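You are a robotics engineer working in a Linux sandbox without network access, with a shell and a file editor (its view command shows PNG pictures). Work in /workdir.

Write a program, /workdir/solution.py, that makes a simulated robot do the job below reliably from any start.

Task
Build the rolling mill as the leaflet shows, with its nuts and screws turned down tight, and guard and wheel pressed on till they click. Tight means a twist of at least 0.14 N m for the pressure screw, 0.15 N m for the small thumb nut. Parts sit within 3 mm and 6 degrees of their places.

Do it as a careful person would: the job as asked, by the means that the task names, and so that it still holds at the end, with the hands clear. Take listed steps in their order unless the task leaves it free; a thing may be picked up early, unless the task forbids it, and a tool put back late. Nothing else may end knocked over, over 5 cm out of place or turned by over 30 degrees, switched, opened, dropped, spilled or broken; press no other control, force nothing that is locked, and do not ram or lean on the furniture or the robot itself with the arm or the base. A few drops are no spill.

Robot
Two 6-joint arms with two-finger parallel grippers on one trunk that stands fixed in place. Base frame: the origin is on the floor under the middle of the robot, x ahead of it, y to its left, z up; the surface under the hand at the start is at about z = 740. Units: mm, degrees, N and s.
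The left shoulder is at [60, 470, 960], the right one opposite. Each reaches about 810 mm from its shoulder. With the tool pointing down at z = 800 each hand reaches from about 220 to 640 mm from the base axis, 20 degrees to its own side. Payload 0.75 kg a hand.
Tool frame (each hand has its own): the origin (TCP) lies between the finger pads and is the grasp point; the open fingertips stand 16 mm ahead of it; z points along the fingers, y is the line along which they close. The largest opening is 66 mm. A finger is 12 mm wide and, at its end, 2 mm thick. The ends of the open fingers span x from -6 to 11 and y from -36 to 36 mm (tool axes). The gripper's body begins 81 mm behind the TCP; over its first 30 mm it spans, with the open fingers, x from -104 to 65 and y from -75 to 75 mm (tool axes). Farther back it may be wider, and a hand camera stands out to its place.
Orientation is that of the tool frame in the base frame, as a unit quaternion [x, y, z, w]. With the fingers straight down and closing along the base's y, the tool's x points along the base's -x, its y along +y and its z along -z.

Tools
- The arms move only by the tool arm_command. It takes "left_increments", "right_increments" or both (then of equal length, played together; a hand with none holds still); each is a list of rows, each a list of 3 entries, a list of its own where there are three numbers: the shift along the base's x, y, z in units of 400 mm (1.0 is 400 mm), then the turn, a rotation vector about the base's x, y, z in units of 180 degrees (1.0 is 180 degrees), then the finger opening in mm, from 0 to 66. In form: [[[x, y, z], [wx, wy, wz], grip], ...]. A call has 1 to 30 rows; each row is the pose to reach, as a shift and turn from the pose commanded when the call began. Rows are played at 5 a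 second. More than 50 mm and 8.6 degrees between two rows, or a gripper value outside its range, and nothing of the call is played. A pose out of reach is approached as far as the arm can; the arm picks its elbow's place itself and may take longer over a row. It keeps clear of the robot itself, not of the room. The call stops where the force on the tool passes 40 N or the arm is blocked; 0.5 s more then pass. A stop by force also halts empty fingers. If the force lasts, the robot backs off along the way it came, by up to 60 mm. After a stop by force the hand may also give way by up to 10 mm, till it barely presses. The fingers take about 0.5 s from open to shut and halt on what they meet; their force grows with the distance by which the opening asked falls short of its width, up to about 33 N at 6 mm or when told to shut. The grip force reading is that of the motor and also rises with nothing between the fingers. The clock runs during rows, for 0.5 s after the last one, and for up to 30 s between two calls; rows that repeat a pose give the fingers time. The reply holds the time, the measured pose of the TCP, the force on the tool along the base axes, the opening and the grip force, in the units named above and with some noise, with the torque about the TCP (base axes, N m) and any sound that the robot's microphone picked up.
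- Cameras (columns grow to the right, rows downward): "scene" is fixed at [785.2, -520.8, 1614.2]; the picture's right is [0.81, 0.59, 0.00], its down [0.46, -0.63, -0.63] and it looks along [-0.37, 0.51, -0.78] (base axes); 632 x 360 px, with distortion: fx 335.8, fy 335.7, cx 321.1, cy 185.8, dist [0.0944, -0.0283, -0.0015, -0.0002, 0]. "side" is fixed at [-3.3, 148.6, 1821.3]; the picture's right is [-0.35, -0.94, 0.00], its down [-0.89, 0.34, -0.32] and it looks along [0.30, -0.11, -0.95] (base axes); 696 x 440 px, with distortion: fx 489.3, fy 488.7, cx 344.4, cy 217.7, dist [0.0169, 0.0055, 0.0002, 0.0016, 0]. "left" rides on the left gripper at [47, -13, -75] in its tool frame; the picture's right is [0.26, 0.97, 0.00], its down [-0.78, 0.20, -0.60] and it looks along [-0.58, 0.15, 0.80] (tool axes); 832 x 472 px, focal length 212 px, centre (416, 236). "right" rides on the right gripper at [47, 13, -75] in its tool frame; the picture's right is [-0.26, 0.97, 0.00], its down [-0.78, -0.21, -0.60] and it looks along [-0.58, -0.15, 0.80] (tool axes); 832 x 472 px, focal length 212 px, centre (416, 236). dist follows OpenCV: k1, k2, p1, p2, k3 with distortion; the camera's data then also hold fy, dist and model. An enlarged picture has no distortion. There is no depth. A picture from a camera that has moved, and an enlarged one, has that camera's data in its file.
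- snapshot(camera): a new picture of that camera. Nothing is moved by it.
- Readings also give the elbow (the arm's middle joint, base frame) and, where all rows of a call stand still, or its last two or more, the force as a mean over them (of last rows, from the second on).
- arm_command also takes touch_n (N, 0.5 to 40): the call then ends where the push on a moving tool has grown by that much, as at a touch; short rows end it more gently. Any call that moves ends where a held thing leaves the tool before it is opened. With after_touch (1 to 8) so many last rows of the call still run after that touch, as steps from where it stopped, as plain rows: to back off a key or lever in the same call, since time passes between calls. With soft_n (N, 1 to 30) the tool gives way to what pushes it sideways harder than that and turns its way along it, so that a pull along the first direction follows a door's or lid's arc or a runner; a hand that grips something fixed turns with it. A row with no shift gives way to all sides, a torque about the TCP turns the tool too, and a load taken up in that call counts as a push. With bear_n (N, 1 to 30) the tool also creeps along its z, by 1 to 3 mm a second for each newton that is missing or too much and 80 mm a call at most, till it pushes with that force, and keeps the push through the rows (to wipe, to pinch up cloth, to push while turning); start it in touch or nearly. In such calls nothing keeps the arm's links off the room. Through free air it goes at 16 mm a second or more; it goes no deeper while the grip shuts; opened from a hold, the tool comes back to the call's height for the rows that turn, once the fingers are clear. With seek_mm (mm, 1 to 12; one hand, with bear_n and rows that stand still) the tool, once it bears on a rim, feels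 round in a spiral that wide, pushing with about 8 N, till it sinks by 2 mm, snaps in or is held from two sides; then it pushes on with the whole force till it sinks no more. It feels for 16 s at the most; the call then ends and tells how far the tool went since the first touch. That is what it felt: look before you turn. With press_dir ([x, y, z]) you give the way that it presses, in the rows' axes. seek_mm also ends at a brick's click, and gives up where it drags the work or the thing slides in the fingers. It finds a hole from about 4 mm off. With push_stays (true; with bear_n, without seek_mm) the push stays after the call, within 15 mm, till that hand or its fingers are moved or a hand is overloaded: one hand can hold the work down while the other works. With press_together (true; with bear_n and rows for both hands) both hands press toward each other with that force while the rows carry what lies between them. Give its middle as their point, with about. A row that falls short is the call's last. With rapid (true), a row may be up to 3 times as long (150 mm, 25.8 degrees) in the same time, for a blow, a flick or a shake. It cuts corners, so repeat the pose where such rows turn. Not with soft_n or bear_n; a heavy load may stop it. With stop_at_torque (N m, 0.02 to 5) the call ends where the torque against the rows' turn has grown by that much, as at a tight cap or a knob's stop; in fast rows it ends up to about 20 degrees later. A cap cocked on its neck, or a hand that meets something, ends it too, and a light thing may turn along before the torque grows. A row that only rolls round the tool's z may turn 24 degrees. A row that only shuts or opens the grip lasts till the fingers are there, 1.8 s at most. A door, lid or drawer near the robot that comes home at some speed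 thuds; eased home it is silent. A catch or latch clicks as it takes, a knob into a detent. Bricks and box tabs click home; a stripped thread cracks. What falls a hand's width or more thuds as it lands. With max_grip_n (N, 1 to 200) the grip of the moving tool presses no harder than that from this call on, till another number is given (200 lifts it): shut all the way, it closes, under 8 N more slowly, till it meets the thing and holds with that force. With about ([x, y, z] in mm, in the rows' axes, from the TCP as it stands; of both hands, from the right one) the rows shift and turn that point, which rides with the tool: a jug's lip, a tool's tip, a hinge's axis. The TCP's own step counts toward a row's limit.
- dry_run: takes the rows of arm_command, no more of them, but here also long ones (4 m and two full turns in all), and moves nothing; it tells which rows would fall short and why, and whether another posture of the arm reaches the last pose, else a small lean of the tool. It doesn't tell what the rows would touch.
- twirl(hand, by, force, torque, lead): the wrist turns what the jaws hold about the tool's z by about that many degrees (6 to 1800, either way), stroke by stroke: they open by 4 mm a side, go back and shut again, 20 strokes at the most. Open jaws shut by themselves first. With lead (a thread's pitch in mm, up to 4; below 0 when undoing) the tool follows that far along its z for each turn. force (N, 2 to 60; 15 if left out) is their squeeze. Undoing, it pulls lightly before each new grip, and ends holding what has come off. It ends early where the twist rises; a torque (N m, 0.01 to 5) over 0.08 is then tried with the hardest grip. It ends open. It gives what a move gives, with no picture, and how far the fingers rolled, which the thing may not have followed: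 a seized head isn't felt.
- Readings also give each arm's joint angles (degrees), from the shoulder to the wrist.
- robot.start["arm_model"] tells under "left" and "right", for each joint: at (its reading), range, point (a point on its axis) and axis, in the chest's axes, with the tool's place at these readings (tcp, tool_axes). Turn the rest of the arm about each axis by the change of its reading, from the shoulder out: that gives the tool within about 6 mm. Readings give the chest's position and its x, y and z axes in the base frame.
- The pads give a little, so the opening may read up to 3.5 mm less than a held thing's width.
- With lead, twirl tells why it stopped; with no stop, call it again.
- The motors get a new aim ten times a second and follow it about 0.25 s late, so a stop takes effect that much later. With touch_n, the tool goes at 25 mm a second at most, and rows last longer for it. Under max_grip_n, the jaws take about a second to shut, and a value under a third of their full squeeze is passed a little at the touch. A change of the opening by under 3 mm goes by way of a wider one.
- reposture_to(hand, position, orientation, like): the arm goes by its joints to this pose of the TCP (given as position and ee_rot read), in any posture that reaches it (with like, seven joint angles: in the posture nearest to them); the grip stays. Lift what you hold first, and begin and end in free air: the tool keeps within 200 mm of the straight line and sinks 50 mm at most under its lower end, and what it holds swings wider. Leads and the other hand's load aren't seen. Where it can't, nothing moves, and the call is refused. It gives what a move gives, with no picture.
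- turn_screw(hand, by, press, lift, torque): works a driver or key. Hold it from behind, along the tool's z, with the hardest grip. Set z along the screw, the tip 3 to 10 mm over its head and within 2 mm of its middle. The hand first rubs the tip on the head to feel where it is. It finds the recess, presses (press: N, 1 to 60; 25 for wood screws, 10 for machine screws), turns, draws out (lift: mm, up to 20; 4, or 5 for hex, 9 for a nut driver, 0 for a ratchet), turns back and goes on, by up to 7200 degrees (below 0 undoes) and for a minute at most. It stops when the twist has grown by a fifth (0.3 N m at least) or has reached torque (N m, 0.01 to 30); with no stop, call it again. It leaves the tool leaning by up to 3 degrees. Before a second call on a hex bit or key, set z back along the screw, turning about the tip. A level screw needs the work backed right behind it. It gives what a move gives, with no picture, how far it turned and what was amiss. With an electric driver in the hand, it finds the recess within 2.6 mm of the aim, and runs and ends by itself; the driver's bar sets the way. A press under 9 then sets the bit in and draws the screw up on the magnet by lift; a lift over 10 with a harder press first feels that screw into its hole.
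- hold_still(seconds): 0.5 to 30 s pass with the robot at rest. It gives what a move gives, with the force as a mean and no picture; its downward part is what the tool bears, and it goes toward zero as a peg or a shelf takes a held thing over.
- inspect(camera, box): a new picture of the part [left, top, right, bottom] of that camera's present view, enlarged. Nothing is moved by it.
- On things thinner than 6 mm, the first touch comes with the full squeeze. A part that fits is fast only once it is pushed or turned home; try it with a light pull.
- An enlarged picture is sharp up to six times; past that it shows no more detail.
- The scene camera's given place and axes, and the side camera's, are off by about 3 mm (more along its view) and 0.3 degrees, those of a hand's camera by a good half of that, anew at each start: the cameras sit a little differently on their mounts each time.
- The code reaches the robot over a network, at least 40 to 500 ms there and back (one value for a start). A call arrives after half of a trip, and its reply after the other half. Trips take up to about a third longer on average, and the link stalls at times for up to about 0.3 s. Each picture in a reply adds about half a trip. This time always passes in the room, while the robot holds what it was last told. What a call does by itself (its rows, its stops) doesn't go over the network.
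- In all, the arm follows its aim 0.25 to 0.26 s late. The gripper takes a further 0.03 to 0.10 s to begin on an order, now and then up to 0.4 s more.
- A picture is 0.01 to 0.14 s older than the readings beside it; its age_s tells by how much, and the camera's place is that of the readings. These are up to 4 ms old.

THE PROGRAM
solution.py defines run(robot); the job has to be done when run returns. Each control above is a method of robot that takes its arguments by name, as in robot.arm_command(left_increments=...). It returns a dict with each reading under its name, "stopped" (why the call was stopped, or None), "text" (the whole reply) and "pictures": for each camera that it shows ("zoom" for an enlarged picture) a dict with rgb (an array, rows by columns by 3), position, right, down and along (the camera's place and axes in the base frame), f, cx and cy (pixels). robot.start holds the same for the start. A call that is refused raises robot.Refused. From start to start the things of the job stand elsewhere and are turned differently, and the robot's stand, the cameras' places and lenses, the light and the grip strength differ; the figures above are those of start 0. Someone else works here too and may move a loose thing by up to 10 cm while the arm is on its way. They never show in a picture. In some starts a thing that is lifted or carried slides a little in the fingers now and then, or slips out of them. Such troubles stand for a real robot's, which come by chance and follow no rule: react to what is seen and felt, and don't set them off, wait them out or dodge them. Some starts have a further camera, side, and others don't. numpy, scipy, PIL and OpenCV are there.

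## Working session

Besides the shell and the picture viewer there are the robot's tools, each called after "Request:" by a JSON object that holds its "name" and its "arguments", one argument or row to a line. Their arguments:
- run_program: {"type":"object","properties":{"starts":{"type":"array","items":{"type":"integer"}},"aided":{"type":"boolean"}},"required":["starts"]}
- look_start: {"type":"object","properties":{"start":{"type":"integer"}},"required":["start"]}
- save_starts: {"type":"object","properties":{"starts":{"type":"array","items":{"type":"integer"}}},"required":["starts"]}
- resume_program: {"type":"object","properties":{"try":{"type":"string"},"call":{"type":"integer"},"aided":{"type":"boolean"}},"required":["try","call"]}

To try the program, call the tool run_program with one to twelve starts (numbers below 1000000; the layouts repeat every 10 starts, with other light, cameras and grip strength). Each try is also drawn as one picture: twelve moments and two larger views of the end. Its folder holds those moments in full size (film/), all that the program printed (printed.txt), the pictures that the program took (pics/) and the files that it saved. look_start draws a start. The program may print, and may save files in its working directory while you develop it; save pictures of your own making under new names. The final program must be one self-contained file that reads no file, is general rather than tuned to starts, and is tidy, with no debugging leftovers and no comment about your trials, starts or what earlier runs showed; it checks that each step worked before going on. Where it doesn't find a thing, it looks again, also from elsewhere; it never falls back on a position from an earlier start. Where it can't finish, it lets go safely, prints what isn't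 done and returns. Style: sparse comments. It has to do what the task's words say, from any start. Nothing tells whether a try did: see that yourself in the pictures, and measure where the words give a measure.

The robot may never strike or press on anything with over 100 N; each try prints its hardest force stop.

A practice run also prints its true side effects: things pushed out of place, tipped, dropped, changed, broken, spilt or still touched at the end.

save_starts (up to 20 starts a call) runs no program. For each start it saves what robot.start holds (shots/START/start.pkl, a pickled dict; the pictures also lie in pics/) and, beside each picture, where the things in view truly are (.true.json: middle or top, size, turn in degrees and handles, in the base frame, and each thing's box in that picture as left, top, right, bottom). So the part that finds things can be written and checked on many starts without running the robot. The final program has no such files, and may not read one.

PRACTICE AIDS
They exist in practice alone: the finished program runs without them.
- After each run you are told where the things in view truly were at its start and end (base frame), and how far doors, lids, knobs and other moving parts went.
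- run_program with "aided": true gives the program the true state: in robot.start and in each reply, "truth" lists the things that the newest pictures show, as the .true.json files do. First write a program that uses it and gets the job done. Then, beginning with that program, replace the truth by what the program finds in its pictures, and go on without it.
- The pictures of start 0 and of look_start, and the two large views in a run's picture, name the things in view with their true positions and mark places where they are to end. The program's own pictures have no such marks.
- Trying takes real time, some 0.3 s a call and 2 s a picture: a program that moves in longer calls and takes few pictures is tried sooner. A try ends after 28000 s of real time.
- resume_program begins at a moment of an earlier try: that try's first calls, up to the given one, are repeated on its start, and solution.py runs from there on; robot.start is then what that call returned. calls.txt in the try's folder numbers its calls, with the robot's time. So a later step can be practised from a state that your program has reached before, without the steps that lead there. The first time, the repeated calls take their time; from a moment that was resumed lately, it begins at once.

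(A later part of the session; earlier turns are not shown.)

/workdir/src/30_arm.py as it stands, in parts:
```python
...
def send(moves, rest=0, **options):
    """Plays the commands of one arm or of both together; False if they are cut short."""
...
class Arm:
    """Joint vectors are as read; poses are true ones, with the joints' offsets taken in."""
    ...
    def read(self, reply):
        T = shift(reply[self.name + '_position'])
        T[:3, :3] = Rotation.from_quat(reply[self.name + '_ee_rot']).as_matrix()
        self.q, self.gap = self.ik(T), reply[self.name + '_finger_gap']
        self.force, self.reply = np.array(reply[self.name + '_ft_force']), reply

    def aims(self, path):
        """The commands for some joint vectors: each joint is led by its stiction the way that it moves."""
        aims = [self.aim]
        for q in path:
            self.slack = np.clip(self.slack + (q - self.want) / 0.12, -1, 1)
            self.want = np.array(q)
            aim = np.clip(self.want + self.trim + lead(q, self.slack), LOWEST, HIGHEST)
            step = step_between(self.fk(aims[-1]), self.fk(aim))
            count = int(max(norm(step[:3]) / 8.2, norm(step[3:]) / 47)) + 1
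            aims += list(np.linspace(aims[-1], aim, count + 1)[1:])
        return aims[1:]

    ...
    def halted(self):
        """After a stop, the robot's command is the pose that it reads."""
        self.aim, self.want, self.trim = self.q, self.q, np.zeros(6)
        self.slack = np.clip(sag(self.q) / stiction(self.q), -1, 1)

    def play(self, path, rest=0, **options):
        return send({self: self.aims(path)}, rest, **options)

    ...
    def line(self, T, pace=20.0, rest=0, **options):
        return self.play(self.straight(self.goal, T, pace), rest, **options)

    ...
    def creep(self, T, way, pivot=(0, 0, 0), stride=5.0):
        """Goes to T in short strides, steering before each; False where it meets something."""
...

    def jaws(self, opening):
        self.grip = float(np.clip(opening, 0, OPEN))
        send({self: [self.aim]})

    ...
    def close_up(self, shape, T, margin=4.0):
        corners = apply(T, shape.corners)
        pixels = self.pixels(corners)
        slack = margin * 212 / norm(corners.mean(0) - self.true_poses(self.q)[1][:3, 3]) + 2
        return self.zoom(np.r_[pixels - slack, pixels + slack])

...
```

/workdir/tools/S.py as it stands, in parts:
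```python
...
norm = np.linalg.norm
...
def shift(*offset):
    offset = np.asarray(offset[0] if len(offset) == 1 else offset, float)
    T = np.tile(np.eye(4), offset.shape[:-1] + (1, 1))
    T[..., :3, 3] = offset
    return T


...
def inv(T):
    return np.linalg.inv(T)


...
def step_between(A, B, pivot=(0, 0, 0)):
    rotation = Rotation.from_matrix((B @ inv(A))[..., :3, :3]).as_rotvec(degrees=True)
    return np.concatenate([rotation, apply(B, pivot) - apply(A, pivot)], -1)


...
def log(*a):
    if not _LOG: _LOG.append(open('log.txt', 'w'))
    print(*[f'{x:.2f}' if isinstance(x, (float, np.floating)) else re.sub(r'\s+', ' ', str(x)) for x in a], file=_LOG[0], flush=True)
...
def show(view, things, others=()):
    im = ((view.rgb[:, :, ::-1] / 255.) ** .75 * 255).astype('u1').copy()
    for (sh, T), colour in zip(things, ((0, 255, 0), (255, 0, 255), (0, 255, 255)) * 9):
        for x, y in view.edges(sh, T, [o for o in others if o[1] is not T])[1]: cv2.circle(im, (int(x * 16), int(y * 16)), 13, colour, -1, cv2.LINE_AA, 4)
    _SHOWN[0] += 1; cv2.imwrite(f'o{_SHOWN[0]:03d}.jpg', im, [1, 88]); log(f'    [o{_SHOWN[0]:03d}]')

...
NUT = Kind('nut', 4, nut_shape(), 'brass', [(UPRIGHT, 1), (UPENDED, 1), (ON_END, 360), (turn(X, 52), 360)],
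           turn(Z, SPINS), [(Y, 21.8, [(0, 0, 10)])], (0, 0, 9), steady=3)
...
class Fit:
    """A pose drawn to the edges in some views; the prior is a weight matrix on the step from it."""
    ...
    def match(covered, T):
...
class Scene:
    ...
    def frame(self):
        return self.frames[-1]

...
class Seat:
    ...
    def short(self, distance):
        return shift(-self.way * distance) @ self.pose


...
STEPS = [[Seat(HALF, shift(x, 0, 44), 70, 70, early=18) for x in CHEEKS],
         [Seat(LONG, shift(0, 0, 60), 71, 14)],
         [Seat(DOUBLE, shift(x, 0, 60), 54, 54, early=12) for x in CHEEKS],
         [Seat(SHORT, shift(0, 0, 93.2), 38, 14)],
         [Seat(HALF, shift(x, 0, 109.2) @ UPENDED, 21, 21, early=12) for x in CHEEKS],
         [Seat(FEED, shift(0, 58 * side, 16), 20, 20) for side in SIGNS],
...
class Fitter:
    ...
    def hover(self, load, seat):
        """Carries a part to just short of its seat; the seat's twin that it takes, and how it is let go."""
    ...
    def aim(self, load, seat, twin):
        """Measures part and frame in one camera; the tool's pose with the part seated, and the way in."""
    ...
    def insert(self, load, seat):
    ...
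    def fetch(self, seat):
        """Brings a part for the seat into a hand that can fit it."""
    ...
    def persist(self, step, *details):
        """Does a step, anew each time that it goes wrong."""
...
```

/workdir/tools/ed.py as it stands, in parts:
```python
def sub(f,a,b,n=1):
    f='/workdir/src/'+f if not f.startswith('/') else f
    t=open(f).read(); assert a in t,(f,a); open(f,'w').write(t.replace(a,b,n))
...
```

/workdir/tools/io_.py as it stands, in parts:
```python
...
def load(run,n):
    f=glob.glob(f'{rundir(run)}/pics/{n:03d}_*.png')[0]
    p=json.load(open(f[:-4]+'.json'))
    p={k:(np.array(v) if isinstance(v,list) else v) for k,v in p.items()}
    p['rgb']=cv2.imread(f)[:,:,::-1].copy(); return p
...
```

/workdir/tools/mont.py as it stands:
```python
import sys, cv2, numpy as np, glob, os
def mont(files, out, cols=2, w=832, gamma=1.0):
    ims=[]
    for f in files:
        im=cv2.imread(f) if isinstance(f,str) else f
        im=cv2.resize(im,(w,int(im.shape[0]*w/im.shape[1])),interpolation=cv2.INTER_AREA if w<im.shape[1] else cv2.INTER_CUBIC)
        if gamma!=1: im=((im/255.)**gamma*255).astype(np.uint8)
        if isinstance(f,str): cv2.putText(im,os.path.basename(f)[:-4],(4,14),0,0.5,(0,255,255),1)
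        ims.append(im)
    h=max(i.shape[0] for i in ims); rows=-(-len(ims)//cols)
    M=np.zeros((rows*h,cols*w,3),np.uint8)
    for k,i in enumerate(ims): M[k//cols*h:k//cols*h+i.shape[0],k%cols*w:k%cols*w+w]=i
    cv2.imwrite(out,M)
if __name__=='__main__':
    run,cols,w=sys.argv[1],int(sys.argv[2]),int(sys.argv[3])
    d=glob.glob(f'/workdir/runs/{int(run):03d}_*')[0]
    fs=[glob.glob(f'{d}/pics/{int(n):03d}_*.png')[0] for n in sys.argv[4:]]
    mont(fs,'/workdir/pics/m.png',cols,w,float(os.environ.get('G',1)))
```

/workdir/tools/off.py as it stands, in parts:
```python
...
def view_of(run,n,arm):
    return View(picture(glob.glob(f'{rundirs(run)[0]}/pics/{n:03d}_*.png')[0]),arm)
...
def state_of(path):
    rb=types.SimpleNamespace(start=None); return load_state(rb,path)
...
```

```bash
cd /workdir && cat src/10_shape.py src/35_terrain.py; sed -n 1,177p src/12_models.py | grep -v '^$'
```

```text
# ---------------------------------------------------------------- shapes

def span(size):
    return sorted(size) if np.ndim(size) else (-size, size)


def circle(centre, axis, radius, count=24, arc=(0, 360)):
    angles = np.radians(np.linspace(*arc, count + 1))[:, None]
    u = np.roll(axis, 1)
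    return np.asarray(centre) + radius * (np.cos(angles) * u + np.sin(angles) * np.cross(axis, u))


class Shape:
    """Convex solids, and the edges of them that a picture can show."""

    def __init__(self):
        self.solids, self.creases, self.lines, self.rods = [], [], [], []

    def block(self, x, y, z, inset=0.0, edges=True):
        (x0, x1), (y0, y1), (z0, z1) = span(x), span(y), span(z)
        low, high = (np.array([(x0 + i, y0 + i, h), (x1 - i, y0 + i, h),
                               (x1 - i, y1 - i, h), (x0 + i, y1 - i, h)])
                     for i, h in ((0, z0), (inset, z1)))
        self.solids.append(np.r_[low, high])
        if edges:
            for k in range(4):
                self.creases += [(low[k - 1], low[k]), (high[k - 1], high[k]), (low[k], high[k])]

    def line(self, points):
        self.lines += zip(points[:-1], points[1:])

    def ring(self, centre, axis, radius, **options):
        self.line(circle(centre, axis, radius, **options))

    def rod(self, axis, ends, radius, at=(0, 0, 0), rims=(True, True)):
        a, b = (np.asarray(at) + axis * end for end in ends)
        self.solids.append(np.r_[circle(a, axis, radius, 16)[1:], circle(b, axis, radius, 16)[1:]])
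        self.rods.append((a, b, radius))
        for centre in itertools.compress((a, b), rims):
            self.ring(centre, axis, radius)

    def finish(self, spacing=1.0):
        self.spacing = spacing
        self.corners = np.concatenate(self.solids)
        self.centre = (self.corners.min(0) + self.corners.max(0)) / 2
        self.radius = norm(self.corners - self.centre, axis=1).max()
        faces = [np.unique(ConvexHull(s).equations.round(5), axis=0) for s in self.solids]
        self.faces = np.concatenate(faces).astype('f4')
        self.starts = np.cumsum([0] + [len(f) for f in faces[:-1]])
        points, along = self.sample(self.creases)
        across = unit(np.cross(along, (0.31, 0.53, 0.79)))
        round_it = np.arange(12)[:, None, None] * np.pi / 6
        probes = points + 0.2 * (np.cos(round_it) * across + np.sin(round_it) * np.cross(along, across))
        real = (self.distance(probes) < 0).sum(0) % 6 != 0
        more_points, more_along = self.sample(self.lines)
        self.points, self.along = np.r_[points[real], more_points], np.r_[along[real], more_along]
        return self

    def sample(self, segments):
        a, b = np.reshape(segments, (-1, 2, 3)).transpose(1, 0, 2)
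        counts = np.maximum(1, np.round(norm(b - a, axis=1) / self.spacing)).astype(int)
        which = np.repeat(np.arange(len(a)), counts)
        share = (np.arange(len(which)) - (np.cumsum(counts) - counts)[which] + 0.5) / counts[which]
        return a[which] + (b - a)[which] * share[:, None], unit(b - a)[which]

    def heights(self, points):
        return np.asarray(points, 'f4') @ self.faces[:, :3].T + self.faces[:, 3]

    def distance(self, points):
        return np.maximum.reduceat(self.heights(points), self.starts, -1).min(-1)

    def hides(self, points, eye):
        start, end = self.heights(eye) + 0.1, self.heights(points) + 0.1
        with np.errstate(all='ignore'):
            cross = start / (start - end)
        enter = np.where(start > 0, np.where(end > 0, 2, cross), 0)
        leave = np.where((start <= 0) & (end > 0), cross, 1)
        return (np.maximum.reduceat(enter, self.starts, 1)
                < np.minimum.reduceat(leave, self.starts, 1)).any(1)

    def outline(self, eye):
        """The edge points seen from eye, and the directions of their edges."""
        flanks = []
        for a, b, radius in self.rods:
            axis = unit(b - a)
            out = eye - a - axis * ((eye - a) @ axis)
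            near = radius / max(norm(out), radius)
            middle = radius * near * unit(out)
            side = radius * np.sqrt(1 - near ** 2) * np.cross(axis, unit(out))
            flanks += [(a + middle + s * side, b + middle + s * side) for s in SIGNS]
        points, along = self.sample(flanks)
        points, along = np.r_[self.points, points], np.r_[self.along, along]
        seen = ~self.hides(points, eye)
        return points[seen], along[seen]



# ---------------------------------------------------------------- room to move

CORNER, EXTENT = np.array([100, -800]), np.array([852, 1600])
CELL = 4
CELLS = np.dstack(np.mgrid[:EXTENT[0]:CELL, :EXTENT[1]:CELL]) + CORNER + CELL / 2


def footprint(canvas, points, value, cell=1):
    cells = np.round(((points[:, :2] - CORNER) / cell)[:, ::-1] * 8).astype('i4')
    cv2.fillConvexPoly(canvas, cv2.convexHull(cells), float(value), shift=3)


def sample(chart, points):
    """What a chart of the table, of any fineness, holds under the points."""
    cells = (points[..., :2] - CORNER + 0.5) * (len(chart) / EXTENT[0])
    cells = np.clip(cells, 0, np.array(chart.shape) - 1).astype('i4')
    return chart[cells[..., 0], cells[..., 1]]


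class Terrain:
    """The height of whatever stands on the table, a cell to the mm."""

    def __init__(self, backdrop, things):
        heights = np.full(EXTENT, TABLE, 'f4')
        heights[:PLATFORM[0] - CORNER[0] - 12] = PLATFORM[1] - 12
        for shape, T in things:
            for solid, faces in zip(shape.solids, np.split(shape.faces @ inv(T), shape.starts[1:])):
                solid, roof = apply(T, solid), faces[faces[:, 2] > 0.05]
                low = np.clip(solid[:, :2].min(0) - CORNER, 0, EXTENT - 1).astype(int)
                high = np.clip(solid[:, :2].max(0) - CORNER + 2, 1, EXTENT).astype(int)
                patch, covered = heights[low[0]:high[0], low[1]:high[1]], np.zeros(high - low, 'u1')
                footprint(covered, solid[:, :2] - low, 1)
                cells = np.nonzero(covered)
                tops = -((np.transpose(cells) + low + CORNER) @ roof[:, :2].T + roof[:, 3]) / roof[:, 2]
                patch[cells] = np.maximum(patch[cells], np.clip(tops.min(1), solid[:, 2].mean(), solid[:, 2].max()))
        self.maps = {0: np.maximum(heights, backdrop.repeat(CELL, 0).repeat(CELL, 1))}

    def height(self, points, margin):
        if margin not in self.maps:
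            disc = cv2.getStructuringElement(cv2.MORPH_ELLIPSE if margin < 8 else cv2.MORPH_RECT,
                                             (2 * margin + 1,) * 2)
            self.maps[margin] = cv2.dilate(self.maps[0], disc)
        return sample(self.maps[margin], points)

    def room(self, poses, points, margin):
        """How far the points, carried by each pose, stay above all that is within margin of them."""
        points = apply(poses.astype('f4'), points.astype('f4'))
        return (points[..., 2] - self.height(points, margin)).min(-1)


def charted(views, masks, z):
    """For each cell of the table, the share of the views of it in which it lies in the mask."""
    points = np.dstack([CELLS, np.full(CELLS.shape[:2], z)])
    votes, weights = np.zeros((2, *CELLS.shape[:2]))
    for view, mask in zip(views, masks):
        pixels = view.project(points).astype('f4')
        mask, seen = (cv2.remap(m.astype('u1'), pixels, None, cv2.INTER_NEAREST)
                      for m in (mask, view.uncovered(margin=4)))
        weight = seen * (300 / norm(points - view.pose[:3, 3], axis=2)) ** 4
        votes, weights = votes + weight * mask, weights + weight
    return votes / (weights + 0.01)
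def frame_shape():
    """x runs along the rollers toward the wheel; the origin is on the table between the cheeks."""
    s = Shape()
    s.block((-85.3, 61.3), 73.3, (0, 16), edges=False)
    for side, z in itertools.product(SIGNS, (4.7, 13.3)):
        s.rod(X, (-85.3, 61.3), 2.7, (0, side * 72.8, z), rims=())
        s.rod(Y, (-73.3, 73.3), 2.7, (side * 72.8 - 12, 0, z), rims=())
    for a in SIGNS:
        cheek = (a * 37.6, a * 53.4)
        s.block(cheek, 16, (16, 44))
        for b in SIGNS:
            s.block(cheek, (b * 16, b * 46), (16, 112.1))
            s.block(cheek, (b * 16, b * 46), (112.1, 114), inset=1.85)
            s.rod(Z, (114, 140), 3, (a * 45.5, b * 34, 0), rims=())
            s.block(13.8, (a * 58 + b * 7.5, a * 58 + b * 13.8), (16, 36))
            s.block((b * 7.5, b * 13.8), (a * 50.5, a * 65.5), (16, 36))
    s.block((-77.4, -63.5), 19.1, (16, 26))
    return s.finish(2.0)
def bearing_shape(height, grooves):
    s = Shape()
    for a in SIGNS:
        s.block(12.5, (a * 7.4, a * 15.5), (0, height))
        s.block(12.5, (a * 5.5, a * 7.4), (2.5 * (0 in grooves), height - 2.5), edges=False)
        for b in SIGNS:
            s.block((b * 8.6, b * 12.5), (a * 15.5, a * 21), (0, height))
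        for z in grooves:
            s.ring((a * 12.5, 0, z), X, 7.4, count=10, arc=(180, 360) if z else (0, 180))
        if 0 not in grooves:
            s.line(np.array([(a * 12.5, -7.4, 0), (a * 12.5, 7.4, 0)]))
    s.block(12.5, 7.4, (7.3 * (0 in grooves), height - 7.3), edges=False)
    return s.finish(0.8)
def roller_shape(end, stub=False):
    s = Shape()
    s.rod(X, (-29.5, 29.5), 16)
    s.rod(X, (-31, 31), 14.5)
    s.rod(X, (-61.3, -31), 7, rims=(False, True))
    s.rod(X, (31, end), 7)
    s.rod(X, (-73.1, -61.3), 17.3)
    if stub:
        s.rod(X, (end, 88), 5)
    return s.finish(1.5)
def feed_shape():
    s = Shape()
    s.block(6.95, 6.95, (0, 55.3))
    s.block(21.9, 40, (55.3, 60))
    for a in SIGNS:
        s.block((a * 19.3, a * 21.9), 40, (60, 65.8))
    return s.finish(1.2)
def guard_shape():
    s = Shape()
    s.block((-10.2, -7.2), 21.6, (0, 98))
    s.block(10.2, 24.5, (98, 101))
    for a in SIGNS:
        s.block(10.2, (a * 21.6, a * 24.5), (0, 98))
    return s.finish(1.5)
def yoke_shape():
    s = Shape()
    s.block(10, 46, (0, 14))
    s.rod(Z, (14, 17.5), 9)
    s.ring((0, 0, 17.5), Z, 5.2)
    for y, z in itertools.product((-34, 34), (0, 14)):
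        s.ring((0, y, z), Z, 3.6, count=16)
    s.ring((0, 0, 0), Z, 4.3, count=16)
    return s.finish(1.0)
def nut_shape():
    s = Shape()
    s.rod(Z, (5, 15), 10.9)
    s.rod(Z, (0, 5), 7)
    for z in (0, 15):
        s.ring((0, 0, z), Z, 3.4, count=16)
    return s.finish(0.6)
def screw_shape():
    s = Shape()
    s.rod(Z, (46.6, 60.6), 14.7)
    s.rod(Z, (0, 46.6), 3.75)
    s.ring((0, 0, 60.6), Z, 5.65)
    return s.finish(0.8)
def wheel_shape():
    s = Shape()
    s.rod(X, (-4, 4), 48)
    s.rod(X, (-10, 7.5), 12.1)
    for a in range(0, 360, 30):
        s.solids.append(np.concatenate([circle((x, 0, 0), X, radius, 2, (a, a + 30))
                                        for x in (-6, 6) for radius in (40, 46)]))
    for x, radius in ((-6.1, 46), (6.1, 46), (-6.1, 39), (6.1, 39), (-10, 6.85), (7.5, 6.85)):
        s.ring((x, 0, 0), X, radius, count=48 if radius > 10 else 24)
    return s.finish(1.5)
def roller_board_shape():
    s = Shape()
    s.block(135, 111, (0, 8.6))
    for x, y in itertools.product((35, 97.6), (58, -34)):
        s.block((x - 14, x + 14), (y - 4.5, y + 4.5), (8.6, 35), edges=False)
    return s.finish(4)
def wheel_board_shape():
    s = Shape()
    s.block(144, 124.4, (0, 8.6))
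    boxes = [(-29.6, y, 13.8, 13.8, 26.5) for y in (92.2, 14.1)] + [(90, -25.7, 20.7, 7.9, 16.5)]
    boxes += [(90.4, y, 40, 4, 29.5) for y in (-81.6, -101.7)]
    boxes += [(x, y, 3.8, 11.6, 16.3) for x in (-52.7, -16.8) for y in (-51.8, -103.7)]
    for x, y, dx, dy, top in boxes:
        s.block((x - dx, x + dx), (y - dy, y + dy), (8.6, top))
    for y in (100.2, 38.2):
        s.rod(Z, (8.6, 38), 10.9, (90.2, y, 0))
    for k in range(4):
        s.rod(Z, (8.6, 15), 2.6, (-119.7, 90.3 - 58 * k, 0))
    return s.finish(4)
# Sections through the +y finger of shut jaws: z, from x, to x, from y, to y.
FINGER = ((16, -6, 10, 0, 2.5), (0, -7, 12, 0, 8), (-40, -23, 21, 2, 27),
          (-55, -29, 28, 4, 29), (-78, -21, 21, 4, 29))
KNUCKLE = ((-45, -26, 25, 3, 28), (-50, -29, 28, 4, 29), (-58, -29, 28, 4, 29), (-63, -21, 22, 4, 29))
@functools.lru_cache
def finger_shape(gap):
    s = Shape()
    for side, sections in itertools.product(SIGNS, (FINGER[:3] + ((-78, -21, 21, 4, 29),), KNUCKLE)):
        s.solids.append(np.array([(x, side * (gap / 2 + y), z) for z, x0, x1, y0, y1 in sections
                                  for x in (x0 - 1, x1 + 1) for y in (y0 - 1, y1 + 1)]))
    return s.finish()
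def grid(x, y, z, spacing):
    sides = [np.linspace(*span(s), int(np.ceil(np.ptp(span(s)) / spacing)) + 1) for s in (x, y, z)]
    return np.stack(np.meshgrid(*sides), -1).reshape(-1, 3)
def finger_points():
    """Points on the skin of the +y finger when the jaws are shut."""
    points = []
    for z in (15.5, 12, 8, 4, 0, -5, -10, -16, -22, -30, -38, -46, -55, -65):
        x0, x1, y0, y1 = (np.interp(-z, [-row[0] for row in FINGER], [row[k] for row in FINGER])
                          for k in range(1, 5))
        slab = grid((x0, x1), (y0, y1), (z, z), 4.5 if z > -12 else 7)
        points.append(slab[np.isin(slab[:, 0], (x0, x1)) | np.isin(slab[:, 1], (y0, y1))])
    return np.concatenate(points)
FINGER_POINTS = finger_points()
BODY_POINTS = np.concatenate([
    grid(22, 77, (-72, -72), 11), grid((-104, -30), 25, (-81, -81), 11), grid((30, 62), 25, (-68, -68), 11),
    grid((-104, 65), 25, (-111, -111), 25), grid(35, 77, (-111, -111), 25), grid(45, 45, (-240, -150), 45)])
def finger_skin(gap):
    finger = FINGER_POINTS + (0, gap / 2, 0)
    return np.r_[finger, finger * (1, -1, 1)]
def hand_points(gap):
    return np.r_[finger_skin(gap), BODY_POINTS]
FRAME = frame_shape()
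BOARDS = roller_board_shape(), wheel_board_shape()
```

```bash
cd /workdir && cat > tools/t15.py <<'EOF'
from off import *
f=state_of('/workdir/runs/029_start25/end.pkl'); sc=f.scene; arm=sc.arms[1]
seat=STEPS[8][2]
for n,g in ((287,22),(290,34),(293,34),(296,22)):
    arm.gap=g
    v=view_of(29,n,arm)
    fit=max((Fit(NUT.shape,sc.frame@seat.short(h),[v],3) for h in (6,9,12)),key=lambda f:f.score)
    print(n,fit.score,step_between(sc.frame@seat.pose,fit.pose), (inv(v.tool)@fit.pose)[:3,3])
EOF
cd tools && python3 t15.py
```

```text
287 0.8803544117908074 [ 1.89  0.38 -1.   -1.51  3.51  8.41] [ 1.72  0.89 20.68]
290 0.8632820910895587 [ 2.05 -0.07  0.34 -1.49  3.71  7.88] [ 1.28  1.23 23.54]
293 0.8612092507006593 [ 2.07 -0.36 -0.38 -1.24  3.5   6.65] [ 1.87  1.24 24.73]
296 0.871471966496087 [ 2.05  0.33  4.16 -0.97  3.72  6.64] [ 1.6   0.79 24.36]
```

```bash
cd /workdir
cat tools/ed.py tools/L; python3 - <<'EOF'
import sys; sys.path.insert(0,'tools')
from ed import *
sub('30_arm.py','''    def aims(self, path):''','''    def aims(self, path, degrees=8.2):''')
sub('30_arm.py','''norm(step[:3]) / 8.2, norm''','''norm(step[:3]) / degrees, norm''')
sub('30_arm.py','''    def jaws(self, opening):''','''    def roll(self, spin, pace=22.0, **options):
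        """Turns the last joint alone to that angle, counted clockwise from behind."""
        end = np.r_[self.want[:5], self.sign * spin]
        path = np.linspace(self.want, end, int(abs(end - self.want)[5] / pace) + 2)[1:]
        return send({self: self.aims(path, 23.5)}, **options)

    def jaws(self, opening):''')
EOF
cat > /tmp/x.txt <<'EOF'
def say(arm,what):
    log(what,arm.reply['clock'],'q7',arm.q[5],'gap',arm.gap,'F',arm.force,'T',np.array(arm.reply[arm.name+'_torque']),'off',step_between(tool,arm.pose)[3:],'lag',arm.want-arm.q)
f.persist(f.fit,STEPS[7][1])
seat=STEPS[8][2]; load=f.fetch(seat); arm=load.arm
twin,opening,early=f.hover(load,seat); tool,way=f.aim(load,seat,twin); log('hold',load.hold[:3,3])
arm.creep(shift(-way*(seat.entry+2))@tool,way,load.hold[:3,3]); say(arm,'over'); arm.line(shift(way*8)@arm.goal,3,rest=2); say(arm,'on')
for k in range(16):
    done=arm.roll(165,stop_at_torque=0.18); say(arm,f'fwd {k}')
    if not done: break
    arm.want=arm.q; arm.trim=np.zeros(6); arm.slack=np.array([0,.6,0,0,0,0])
    arm.grip=32; arm.play([arm.q]); arm.roll(-165); say(arm,'   back')
    v=arm.close_up(NUT.shape,load.pose,7); fit=Fit(NUT.shape,load.pose,[v],4); show(v,[(NUT.shape,fit.pose)])
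    log('   nut',fit.score,(inv(v.tool)@fit.pose)[:3,3],step_between(sc.frame@seat.pose,fit.pose)[3:])
    arm.jaws(0)
for k in range(3):
    arm.jaws(32); arm.roll(-100); say(arm,'back'); arm.jaws(0); say(arm,'shut')
    for a in range(6):
        done=arm.roll(-100+(a+1)*(2,5,15)[k],5,rest=2); say(arm,'  more')
arm.jaws(32); arm.roll(-60); arm.read(f.robot.twirl(hand=arm.name,by=90,force=15,torque=0.2,lead=1.0)); say(arm,'twirl'); log(' '.join(l for l in arm.reply['text'].split('\n') if not re.match('(left|right)[_ ]|chest|clock',l)))
arm.halted(); arm.line(shift(0,0,50)@arm.goal)
EOF
tools/R 024_start25/hauled "$(cat /tmp/x.txt)"
```

```text
def sub(f,a,b,n=1):
    f='/workdir/src/'+f if not f.startswith('/') else f
    t=open(f).read(); assert a in t,(f,a); open(f,'w').write(t.replace(a,b,n))
def between(f,a,b,new):
    """replace from the start of a up to (not including) b; b=None: to the end"""
    f='/workdir/src/'+f; t=open(f).read(); i=t.index(a); j=len(t) if b is None else t.index(b,i+1); open(f,'w').write(t[:i]+new+t[j:])
#!/bin/bash
# L RUN [start] : filtered log ; G= extra lines to drop, W= width
d=$(ls -d /workdir/runs/$(printf %03d $1)_start${2:-*} | head -1); grep -v "^ *rec\|^ *\[o\|^note\|^ *creep\|^ *frame\|^ *gap${G:+\\|$G}" $d/log.txt | sed 's/array//g' | cut -c1-${W:-170}
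2098 lines
resume call 196
```

Request:
{"name": "resume_program", "arguments": {
  "try": "024_start25",
  "call": 196
}}

```text
start 25: the program ran to its end; ended at 532 s after 166 calls; force stops 0; side effects: none; picture: runs/030_start25/film.png
truly, at the start (base frame, mm): mill frame middle [427.0, 41.0, 810.0], turned 98.0 degrees; long roller middle [459.0, 260.0, 773.0], turned 0.0 degrees; short roller middle [522.0, 274.0, 773.0], turned 0.0 degrees; half bearing middle [277.0, -68.0, 748.0], turned -101.0 degrees; double bearing middle [475.0, 407.0, 752.0], turned 64.0 degrees; half bearing middle [393.0, 330.0, 757.0], turned -90.0 degrees; feed table middle [634.0, -247.0, 773.0], turned 8.0 degrees; cheek yoke middle [310.0, -437.0, 749.0], turned -64.0 degrees; half bearing middle [406.0, 423.0, 748.0], turned -173.0 degrees; double bearing middle [562.0, 79.0, 756.0], turned -101.0 degrees; half bearing middle [321.0, 330.0, 757.0], turned -90.0 degrees; feed table middle [423.0, -287.0, 782.0], turned 162.0 degrees; cheek yoke middle [400.0, -113.0, 749.0], turned -84.0 degrees; pressure screw middle [551.0, -98.0, 770.0], turned 50.0 degrees; small thumb nut middle [685.0, -350.0, 747.0], turned 14.0 degrees; small thumb nut middle [272.0, -119.0, 747.0], turned 1.0 degrees
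truly, at the end (base frame, mm): mill frame middle [323.0, 6.0, 810.0], turned 97.0 degrees; long roller middle [459.0, 260.0, 773.0], turned 0.0 degrees; short roller middle [522.0, 274.0, 773.0], turned 0.0 degrees; half bearing middle [498.0, -533.0, 748.0], turned -91.0 degrees; double bearing middle [475.0, 407.0, 752.0], turned 64.0 degrees; half bearing middle [393.0, 330.0, 757.0], turned -90.0 degrees; feed table middle [634.0, -247.0, 773.0], turned 8.0 degrees; cheek yoke middle [310.0, -437.0, 749.0], turned -64.0 degrees; half bearing middle [406.0, 423.0, 748.0], turned -173.0 degrees; double bearing middle [562.0, 79.0, 756.0], turned -101.0 degrees; half bearing middle [321.0, 330.0, 757.0], turned -90.0 degrees; feed table middle [423.0, -287.0, 782.0], turned 162.0 degrees; cheek yoke middle [328.0, -28.0, 863.0], turned 97.0 degrees; pressure screw middle [551.0, -98.0, 770.0], turned 50.0 degrees; small thumb nut middle [685.0, -350.0, 747.0], turned 14.0 degrees; small thumb nut middle [272.0, -119.0, 747.0], turned 1.0 degrees
           ~~~~~~~~~~~~^^
Refused: row 1 steps farther than a row can; nothing moved
```

```bash
cd /workdir && W=250 tools/L 30 | tail -70 | sed -n '/pick right nut/,$p' | grep -v "^   back" | tail -62
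```

```text
pick right nut [ 409.13 -487.63 750.49] cost 0.00 1.27 0.00 tilt 2.37 open 33.80 21.80 askew 0
 held nut 0.89 0.73 [ 0.02 -0.45 -0.03 -0.9 0.84 -0.34] 21.30
hold [-0.5 0.84 17.81]
over 455.80 q7 -3.22 gap 21.30 F [1.6 4.3 6.8] T [-0.4 0.08 0.04] off [-0.36 0.23 15.25] lag [-0.07 0. 0.04 0.03 -0.04 0. ]
on 457.50 q7 -3.24 gap 21.30 F [ 4.3 7.6 12.9] T [-0.49 0.19 0.06] off [-1.58 -0.19 8.55] lag [-0.1 0.25 -0.12 -0.14 -0.16 0.03]
fwd 0 459.80 q7 164.52 gap 21.30 F [3.3 7.3 9.2] T [-0.39 0.2 0.05] off [-1.18 1.22 8.35] lag [-0.17 0.22 -0.11 -0.05 0.24 0.48]
 back 464.80 q7 -164.43 gap 32.30 F [1.1 1.8 1.8] T [-0.19 0.2 -0.04] off [-0.48 0.61 8.15] lag [ 0.08 -0.02 -0.01 0.06 -0.04 -0.57]
 nut 0.86 [ 0.03 0.38 17.31] [-0.36 3.05 8.45]
fwd 1 470.40 q7 164.31 gap 21.30 F [0.2 1.6 0.9] T [-0.24 0.11 0. ] off [-1.18 0.91 7.15] lag [ 0.03 -0.09 -0.08 -0.05 0.06 0.69]
 back 475.40 q7 -164.28 gap 32.30 F [-0.5 -0.2 1.6] T [-0.08 0.15 -0.03] off [-0.79 1.01 6.65] lag [-0.01 -0.06 -0. 0.11 0.1 -0.72]
 nut 0.86 [-0.01 0.8 16.79] [-0.62 2.96 7.7 ]
fwd 2 480.60 q7 164.73 gap 21.30 F [-1. -1. 0.5] T [-0.19 0.29 0.01] off [-1.19 1.21 5.85] lag [-0.02 -0.13 -0.03 -0. 0.17 0.27]
 back 485.80 q7 -165.07 gap 32.30 F [1.5 3.2 2.7] T [-0.33 0.17 0. ] off [-1.09 1.31 5.75] lag [ 0.03 -0.02 0.02 -0.06 0.02 0.07]
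 nut 0.84 [-0.16 1.19 16.71] [-0.37 3.13 6.72]
fwd 3 491.10 q7 164.81 gap 21.30 F [-3. -5.5 0.9] T [0.24 0.01 0.06] off [-1.19 1.1 4.45] lag [ 0.01 -0.07 -0.16 -0. 0.23 0.19]
 back 496.30 q7 -164.78 gap 32.30 F [0. 1.1 0.3] T [ 0.07 -0.04 -0.03] off [-0.89 1. 3.95] lag [-0. -0.02 -0.07 0.11 0.12 -0.22]
 nut 0.84 [-0.08 0.92 16.17] [-0.32 2.93 5.76]
fwd 4 501.50 q7 164.83 gap 21.30 F [0.2 0.8 1.4] T [-0.15 0.28 -0.01] off [-1.29 1.3 3.35] lag [-0.02 -0.09 -0.06 -0. 0.15 0.17]
 back 506.70 q7 -165.16 gap 32.30 F [-3.2 -4.2 0.5] T [ 0. -0.07 0.01] off [-1.49 1.7 3.05] lag [-0.02 -0.06 0.04 -0.06 0.03 0.16]
 nut 0.84 [-0.11 1.61 15.87] [-0.38 2.87 4.6 ]
fwd 5 511.90 q7 164.74 gap 21.30 F [-0.4 -0.9 0.2] T [-0.03 0.22 -0.01] off [-1.2 1.5 2.05] lag [-0. -0.13 -0.04 -0. 0.17 0.26]
 back 517.00 q7 -164.43 gap 32.30 F [2.3 2.6 2.9] T [-0.37 0.13 0. ] off [-0.7 1.7 2.05] lag [ 0.03 -0.01 0.01 0.01 0.11 -0.57]
 nut 0.84 [-1.03 1.26 15.81] [-0.39 2.89 3.75]
fwd 6 522.30 q7 164.72 gap 21.30 F [-1.5 -1.9 0.1] T [-0.08 0.2 0.09] off [-1. 2.29 1.05] lag [ 0. -0.12 0. -0.06 0.26 0.28]
 back 527.50 q7 -164.52 gap 32.30 F [-0.8 -3.5 0.3] T [ 0.07 0.07 -0.05] off [-0.9 2.6 0.95] lag [-0.03 0.02 -0.05 0.06 0.15 -0.48]
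 nut 0.85 [-0.97 1.79 15.71] [-0.12 3.38 2.93]
STOP right 530.50 stopped in row 4 (right hand): the torque grew by the amount asked; the commanded pose is now the measured one [3.2 6. 0.8]
fwd 7 530.50 q7 -113.03 gap 20.50 F [3.2 6. 0.8] T [-0.7 0.14 -0.28] off [ 5.39 -0.21 0.96] lag [0. 0. 0. 0. 0. 0.]
SAVED end clock 532.00 call 362
```

```bash
cd /workdir && cat src/55_haul.py tools/hl.py; cat src/25_finding.py | grep -v '^$'
```

```text
    def frame_cost(self, frames):
        """How awkward the work is with the frame at each of these poses."""
        def least(point, attitudes, prices):
            tools = frames[:, None] @ shift(point) @ np.concatenate([attitudes @ T for T in HALF_TURNS])
            return np.min([np.minimum(arm.strain(tools).min(1) + price, 12 + price + np.maximum(
                norm(arm.wrist(tools), axis=2).min(1) - 590, 0) / 4) for arm, price in zip(self.scene.arms, prices)], 0)

        upright = DOWN @ turn(Z, [0, 90])
        along = turn(X, [-15, 0, 15]) @ DOWN @ turn(Z, 90)
        cost = least((-7, 0, 130), turn(X, [-30, -15, 0, 15, 30]) @ DOWN, (0, 99)) * 2
        cost += least((98, 0, 60), turn(X, [-50, -35, 35, 50]) @ shift(0, 0, 55) @ along[1], (20, 0))
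        for x in CHEEKS:
            cost += least((x, 0, 140), along, (0, 4)) * 2 + least((x, 0, 205), upright, (3, 0)) * 2
            cost += sum(least((x, 34 * side, 172), upright, (3, 0)) for side in SIGNS) * 2
        return cost

    def haul(self):
        """The move of the frame that makes the work easiest, or None if it stands well enough."""
        scene, (grips, apart) = self.scene, frame_grips()
        loose = [part for part in scene.parts if part.seat is None and part.kind not in (LONG, SHORT, WHEEL)]
        fixed, touched = scene.terrain(loose + [FRAME]), Bystanders(loose)
        start = np.r_[scene.frame[:2, 3], heading(scene.frame)]
        moves = np.mgrid[300:561:13, -130:131:13, -45:46:15].reshape(3, -1).T - start * (1, 1, 0)
        x, y, yaw = (start + moves * np.linspace(0, 1, 7)[:, None, None]).T
        paths = shift(np.dstack([x, y, np.full(x.shape, TABLE)])) @ turn(Z, yaw)
        rims = apply(paths[:, 1:].astype('f4'), FRAME_RIM).reshape(len(paths), -1, 3)
        clear = ((fixed.height(rims, 9) < TABLE + 1).all(1)
                 & (sample(scene.inland, apply(paths[:, -1], FRAME_RIM * 0.8)) > 0).all(1))
        paths, rims, grazed = paths[clear], rims[clear], touched(rims[clear])
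        effort = self.frame_cost(paths[:, -1]) + norm(moves[clear] / (60, 60, 20), axis=1)
        bound, hand = effort + TRANSFER * touched.count(grazed), hand_points(44)[::3].astype('f4')
        best = self.frame_cost(scene.frame[None])[0] - 5, None
        for k in np.argsort(bound)[:400]:
            if bound[k] > best[0]:
                break
            tools = paths[k] @ grips[:, None]
            hands = apply(tools.astype('f4'), hand).reshape(len(grips), -1, 3)
            walled = np.where((fixed.height(hands, 9) + 8 < hands[..., 2]).all(1), 0, np.inf)
            left, right = (arm.strain(tools).max(1) + walled for arm in scene.arms)
            near = touched(hands)
            near = near[:, None] | near | grazed[k]
            total = np.where(apart, left[:, None] + right + TRANSFER * touched.count(near), np.inf) + effort[k]
            pair = np.unravel_index(total.argmin(), total.shape)
            if total[pair] < best[0]:
                best = total[pair], Haul(grips[list(pair)], paths[k, -1], np.concatenate([rims[k], *hands[list(pair)]]),
                                         touched.named(near[pair]))
        log('haul', best[0], 'stay', self.frame_cost(scene.frame[None]), best[1] and (self.frame_cost(best[1].end[None]), best[1].end[:2, 3], round(heading(best[1].end)), [p.kind.name for p in best[1].in_way], best[1].grips[:, :3, 2:].round(1).transpose(0, 2, 1).tolist()))  # DEV
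        return best[1]


FRAME_RIM = np.concatenate([grid((-88, 64), (y, y), (0, 0), 12) for y in (-76, 76)]
                           + [grid((x, x), 76, (0, 0), 12) for x in (-88, 64)]).astype('f4')
Haul = collections.namedtuple('Haul', 'grips end swept in_way')


@functools.lru_cache
def frame_grips():
    """Tool poses on the frame that take a post low down from outside, and which pairs leave room for both hands."""
    grips = []
    for a, b, tilt, spin in itertools.product(SIGNS, SIGNS, (38, 50, 62), HALF_TURNS):
        post = shift(a * 45.5, b * 31, 62)
        grips += [post @ turn(Y, a * tilt) @ DOWN @ spin, post @ turn(X, -b * tilt) @ DOWN @ turn(Z, 90) @ spin]
    grips = np.array([T for T in grips if FRAME.distance(apply(T, hand_points(44))).min() > 1.5])
    hands = [KDTree(apply(T, hand_points(44)[::3])) for T in grips]
    return grips, np.array([[not a.count_neighbors(b, 48) for a in hands] for b in hands])


class Bystanders:
    """Tells, as bits, which of some parts each set of points comes too near."""

    def __init__(self, parts):
        self.parts, self.bits = parts, 1 << np.arange(len(parts))
        self.chart, self.taller = np.zeros(CELLS.shape[:2], int), np.zeros(400, int)
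        for part, bit in zip(parts, self.bits):
            corners, cells = apply(part.pose, part.kind.shape.corners), np.zeros(self.chart.shape, 'u1')
            footprint(cells, corners, 1, CELL)
            self.chart[grown(cells, 4) > 0] |= bit
            self.taller[:int(corners[:, 2].max() - TABLE) + 12] |= bit

    def __call__(self, points):
        heights = np.clip(points[..., 2] - TABLE, 0, 399).astype(int)
        return np.bitwise_or.reduce(sample(self.chart, points) & self.taller[heights], 1)

    def count(self, bits):
        return (np.expand_dims(bits, -1) & self.bits > 0).sum(-1)

    def named(self, bits):
        return list(itertools.compress(self.parts, bits & self.bits))
from off import *
import time
np.set_printoptions(linewidth=250,suppress=True,precision=1)
t=time.time(); print(len(frame_grips()[0]),frame_grips()[1].mean(),time.time()-t)
for n in map(int,sys.argv[1:] or range(10)):
    S.log=lambda *a:None; f=surveyed(n); sc=f.scene
    for it in range(3):
        t=time.time(); S.log=lambda *a:print(n,sc.frame[:2,3],round(heading(sc.frame)),*[round(float(x),1) if isinstance(x,float) else x for x in a],end=' ')
        h=f.planner.haul(); print(f'{time.time()-t:.1f}s')
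        if h is None: break
        sc.frames.append(h.end); sc.parts=[p for p in sc.parts if p not in h.in_way]
# ---------------------------------------------------------------- telling parts apart
class Part:
    """pose is in the base frame while the part lies loose; seat, on the frame, once it is fitted."""
    def __init__(self, kind, pose, quality, view):
        self.kind, self.pose, self.quality, self.seat, self.examined = kind, pose, quality, None, False
        ray = self.middle - view.pose[:3, 3]
        self.spread = (0.014 * norm(ray)) ** 2 * np.eye(3) + 0.04 ** 2 * np.outer(ray, ray)
        self.view = view  # DEV
    @property
    def thing(self):
        return self.kind.shape, self.pose
    @property
    def middle(self):
        return apply(self.pose, self.kind.shape.centre)
    def correct(self, offset, spread):
        gain = self.spread @ np.linalg.inv(self.spread + spread)
        self.pose, self.spread = shift(gain @ offset) @ self.pose, self.spread - gain @ self.spread
    def ground(self):
        """Draws the estimate along its line of sight to about the table's height."""
        lowest = apply(self.pose, self.kind.shape.corners)[:, 2].min()
        self.correct(Z * (TABLE + 6 - lowest), np.diag([1e6, 1e6, 36]))
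    def same_as(self, other):
        gap = other.middle - self.middle
        spread = self.spread + other.spread + (self.kind.shape.radius / 8) ** 2 * np.eye(3)
        return self.kind.colour == other.kind.colour and gap @ np.linalg.solve(spread, gap) < 11
def likeness(kind, fit, view, mask, others):
    """0 to 1: the edges match, the colour fills the outline, and it stops there."""
    if not fit.score or apply(fit.pose, kind.shape.corners)[:, 2].min() < TABLE - 14:
        return 0.0
    scale = view.scale(apply(fit.pose, kind.shape.centre))
    body = view.silhouette((kind.shape, fit.pose))
    free = view.uncovered(others)
    inside = (body > 0) & free
    around = (grown(body, 3.5 * scale) > grown(body, scale)) & free
    if not inside.any() or not around.any():
        return 0.0
    fit.info = (fit.score, mask[inside].mean(), mask[around].mean(), fit.seen)  # DEV
    return fit.score * np.sqrt(mask[inside].mean()) * (1 - mask[around].mean()) * min(fit.seen / 0.85, 1)
def blob_area(view, blob):
    return blob.sum() / view.scale(view.ground(np.argwhere(blob).mean(0)[::-1], TABLE + 15)) ** 2
def part_sized(view, blob, masks):
    if not 90 < blob_area(view, blob) < 14000 or not grown(blob, -1).any():
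        return False
    return (masks['table'] | masks['wood'])[grown(blob, 4) > grown(blob, 1)].mean() > 0.25
def recognise(view, mask, blob, kinds, others):
    """The part that accounts best for a blob: lying flat or, failing that, leaning on something."""
    kinds = [kind for kind in kinds if blob_area(view, blob) > 0.25 * kind.shape.radius ** 2]
    found = []
    for leaning in (False, True):
        for kind in kinds:
            for fit in search(kind.shape, view, mask, blob, kind.attitudes(leaning), others, 3, TABLE + 5):
                share = view.silhouette((kind.shape, fit.pose))[blob].mean()
                found.append((likeness(kind, fit, view, mask, others), share ** 0.3, kind, fit))
        quality, _, kind, fit = max(found, key=lambda f: f[0] * f[1], default=(0, 0, None, None))
        if not 0.25 < quality < 0.58:
            break
    log('  rec', leaning, [(f[2].name[:6], round(float(f[0]), 2)) for f in sorted(found, key=lambda f: -f[0] * f[1])[:5]], np.array(getattr(fit, 'info', 0)))  # DEV
    return Part(kind, fit.pose, quality, view) if quality > 0.4 else None
def roller_kind(view, pose):
    """The two rollers differ only by the long one's end; None where that is out of sight."""
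    points = apply(pose, grid((66, 84), 1, 1, 2))
    if view.sees(points).mean() < 0.6:
        return None
    columns, rows = np.round(view.project(points[view.sees(points)])).astype(int).T
    return LONG if colours(view)['grey'][rows, columns].mean() > 0.5 else SHORT
def carried_over(mask, view, zoom):
    """A mask of a whole view, as it lies in an enlarged part of it."""
    factor = zoom.f / view.f
    warp = np.c_[factor * np.eye(2), zoom.centre - factor * view.centre]
    return cv2.warpAffine(mask.astype('u1'), warp, zoom.rgb.shape[1::-1]) > 0
```

```bash
cd /workdir && python3 - <<'EOF'
import sys; sys.path.insert(0,'tools')
from ed import *
sub('30_arm.py','''    def roll(self, spin, pace=22.0, **options):''','''    def roll(self, spin, pace=24.0, **options):''')
sub('30_arm.py','''self.aims(path, 23.5)}, **options)''','''self.aims(path, 25.2)}, rapid=True, **options)''')
EOF
cat > /tmp/x.txt <<'EOF'
def say(arm,what):
    log(what,arm.reply['clock'],'q7',arm.q[5],'gap',arm.gap,'F',arm.force,'T',np.array(arm.reply[arm.name+'_torque']),'off',step_between(tool,arm.pose)[3:],'lag',(arm.want-arm.q)[5])
f.persist(f.fit,STEPS[7][1])
seat=STEPS[8][2]; load=f.fetch(seat); arm=load.arm
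twin,opening,early=f.hover(load,seat); tool,way=f.aim(load,seat,twin); log('hold',load.hold[:3,3])
arm.creep(shift(-way*(seat.entry+2))@tool,way,load.hold[:3,3]); say(arm,'over'); arm.line(shift(way*8)@arm.goal,3,rest=2); say(arm,'on')
def look():
    v=arm.close_up(NUT.shape,load.pose,7); fit=Fit(NUT.shape,load.pose,[v],4); show(v,[(NUT.shape,fit.pose)])
    log('   nut',fit.score,(inv(v.tool)@fit.pose)[:3,3],step_between(sc.frame@seat.pose,fit.pose)[3:])
for k in range(16):
    done=arm.roll(165,stop_at_torque=0.1); say(arm,f'fwd {k}')
    if not done: break
    arm.want=arm.q; arm.trim=np.zeros(6); arm.slack=np.array([0,.3,0,0,0,0]); home=arm.q
    arm.grip=32; arm.play([arm.q]); arm.roll(-165)
    arm.jaws(0)
arm.slack=np.zeros(6); arm.want=np.r_[home[:5],arm.q[5]]; arm.grip=32; arm.play([arm.want]); say(arm,'opened')
for k in range(3):
    arm.jaws(32); arm.roll(-100); say(arm,'back'); look(); arm.jaws(0); say(arm,'shut')
    for a in range(7):
        done=arm.roll(-100+(a+1)*(1,3,10)[k],4,rest=2); say(arm,'  more')
arm.jaws(32); arm.roll(-60); look(); arm.read(f.robot.twirl(hand=arm.name,by=90,force=15,torque=0.2,lead=1.2)); say(arm,'twirl'); log(' '.join(l for l in arm.reply['text'].split('\n') if not re.match('(left|right)[_ ]|chest|clock',l)))
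arm.halted(); arm.line(shift(0,0,50)@arm.goal)
EOF
tools/R 024_start25/hauled "$(cat /tmp/x.txt)"
```

```text
2100 lines
resume call 196
```

Request:
{"name": "resume_program", "arguments": {
  "try": "024_start25",
  "call": 196
}}

```text
start 25: the program ran to its end; ended at 558 s after 151 calls; force stops 0; side effects: none; picture: runs/031_start25/film.png
truly, at the start (base frame, mm): mill frame middle [427.0, 41.0, 810.0], turned 98.0 degrees; long roller middle [459.0, 260.0, 773.0], turned 0.0 degrees; short roller middle [522.0, 274.0, 773.0], turned 0.0 degrees; half bearing middle [277.0, -68.0, 748.0], turned -101.0 degrees; double bearing middle [475.0, 407.0, 752.0], turned 64.0 degrees; half bearing middle [393.0, 330.0, 757.0], turned -90.0 degrees; feed table middle [634.0, -247.0, 773.0], turned 8.0 degrees; cheek yoke middle [310.0, -437.0, 749.0], turned -64.0 degrees; half bearing middle [406.0, 423.0, 748.0], turned -173.0 degrees; double bearing middle [562.0, 79.0, 756.0], turned -101.0 degrees; half bearing middle [321.0, 330.0, 757.0], turned -90.0 degrees; feed table middle [423.0, -287.0, 782.0], turned 162.0 degrees; cheek yoke middle [400.0, -113.0, 749.0], turned -84.0 degrees; pressure screw middle [551.0, -98.0, 770.0], turned 50.0 degrees; small thumb nut middle [685.0, -350.0, 747.0], turned 14.0 degrees; small thumb nut middle [272.0, -119.0, 747.0], turned 1.0 degrees
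truly, at the end (base frame, mm): mill frame middle [323.0, 6.0, 810.0], turned 97.0 degrees; long roller middle [459.0, 260.0, 773.0], turned 0.0 degrees; short roller middle [522.0, 274.0, 773.0], turned 0.0 degrees; half bearing middle [498.0, -533.0, 748.0], turned -91.0 degrees; double bearing middle [475.0, 407.0, 752.0], turned 64.0 degrees; half bearing middle [393.0, 330.0, 757.0], turned -90.0 degrees; feed table middle [634.0, -247.0, 773.0], turned 8.0 degrees; cheek yoke middle [310.0, -437.0, 749.0], turned -64.0 degrees; half bearing middle [406.0, 423.0, 748.0], turned -173.0 degrees; double bearing middle [562.0, 79.0, 756.0], turned -101.0 degrees; feed table middle [423.0, -287.0, 782.0], turned 162.0 degrees; cheek yoke middle [328.0, -27.0, 863.0], turned 96.0 degrees; pressure screw middle [551.0, -98.0, 770.0], turned 50.0 degrees; small thumb nut middle [685.0, -350.0, 747.0], turned 14.0 degrees; small thumb nut middle [272.0, -119.0, 747.0], turned 1.0 degrees; pressure screw middle [322.0, -145.0, 779.0], turned 177.0 degrees
```

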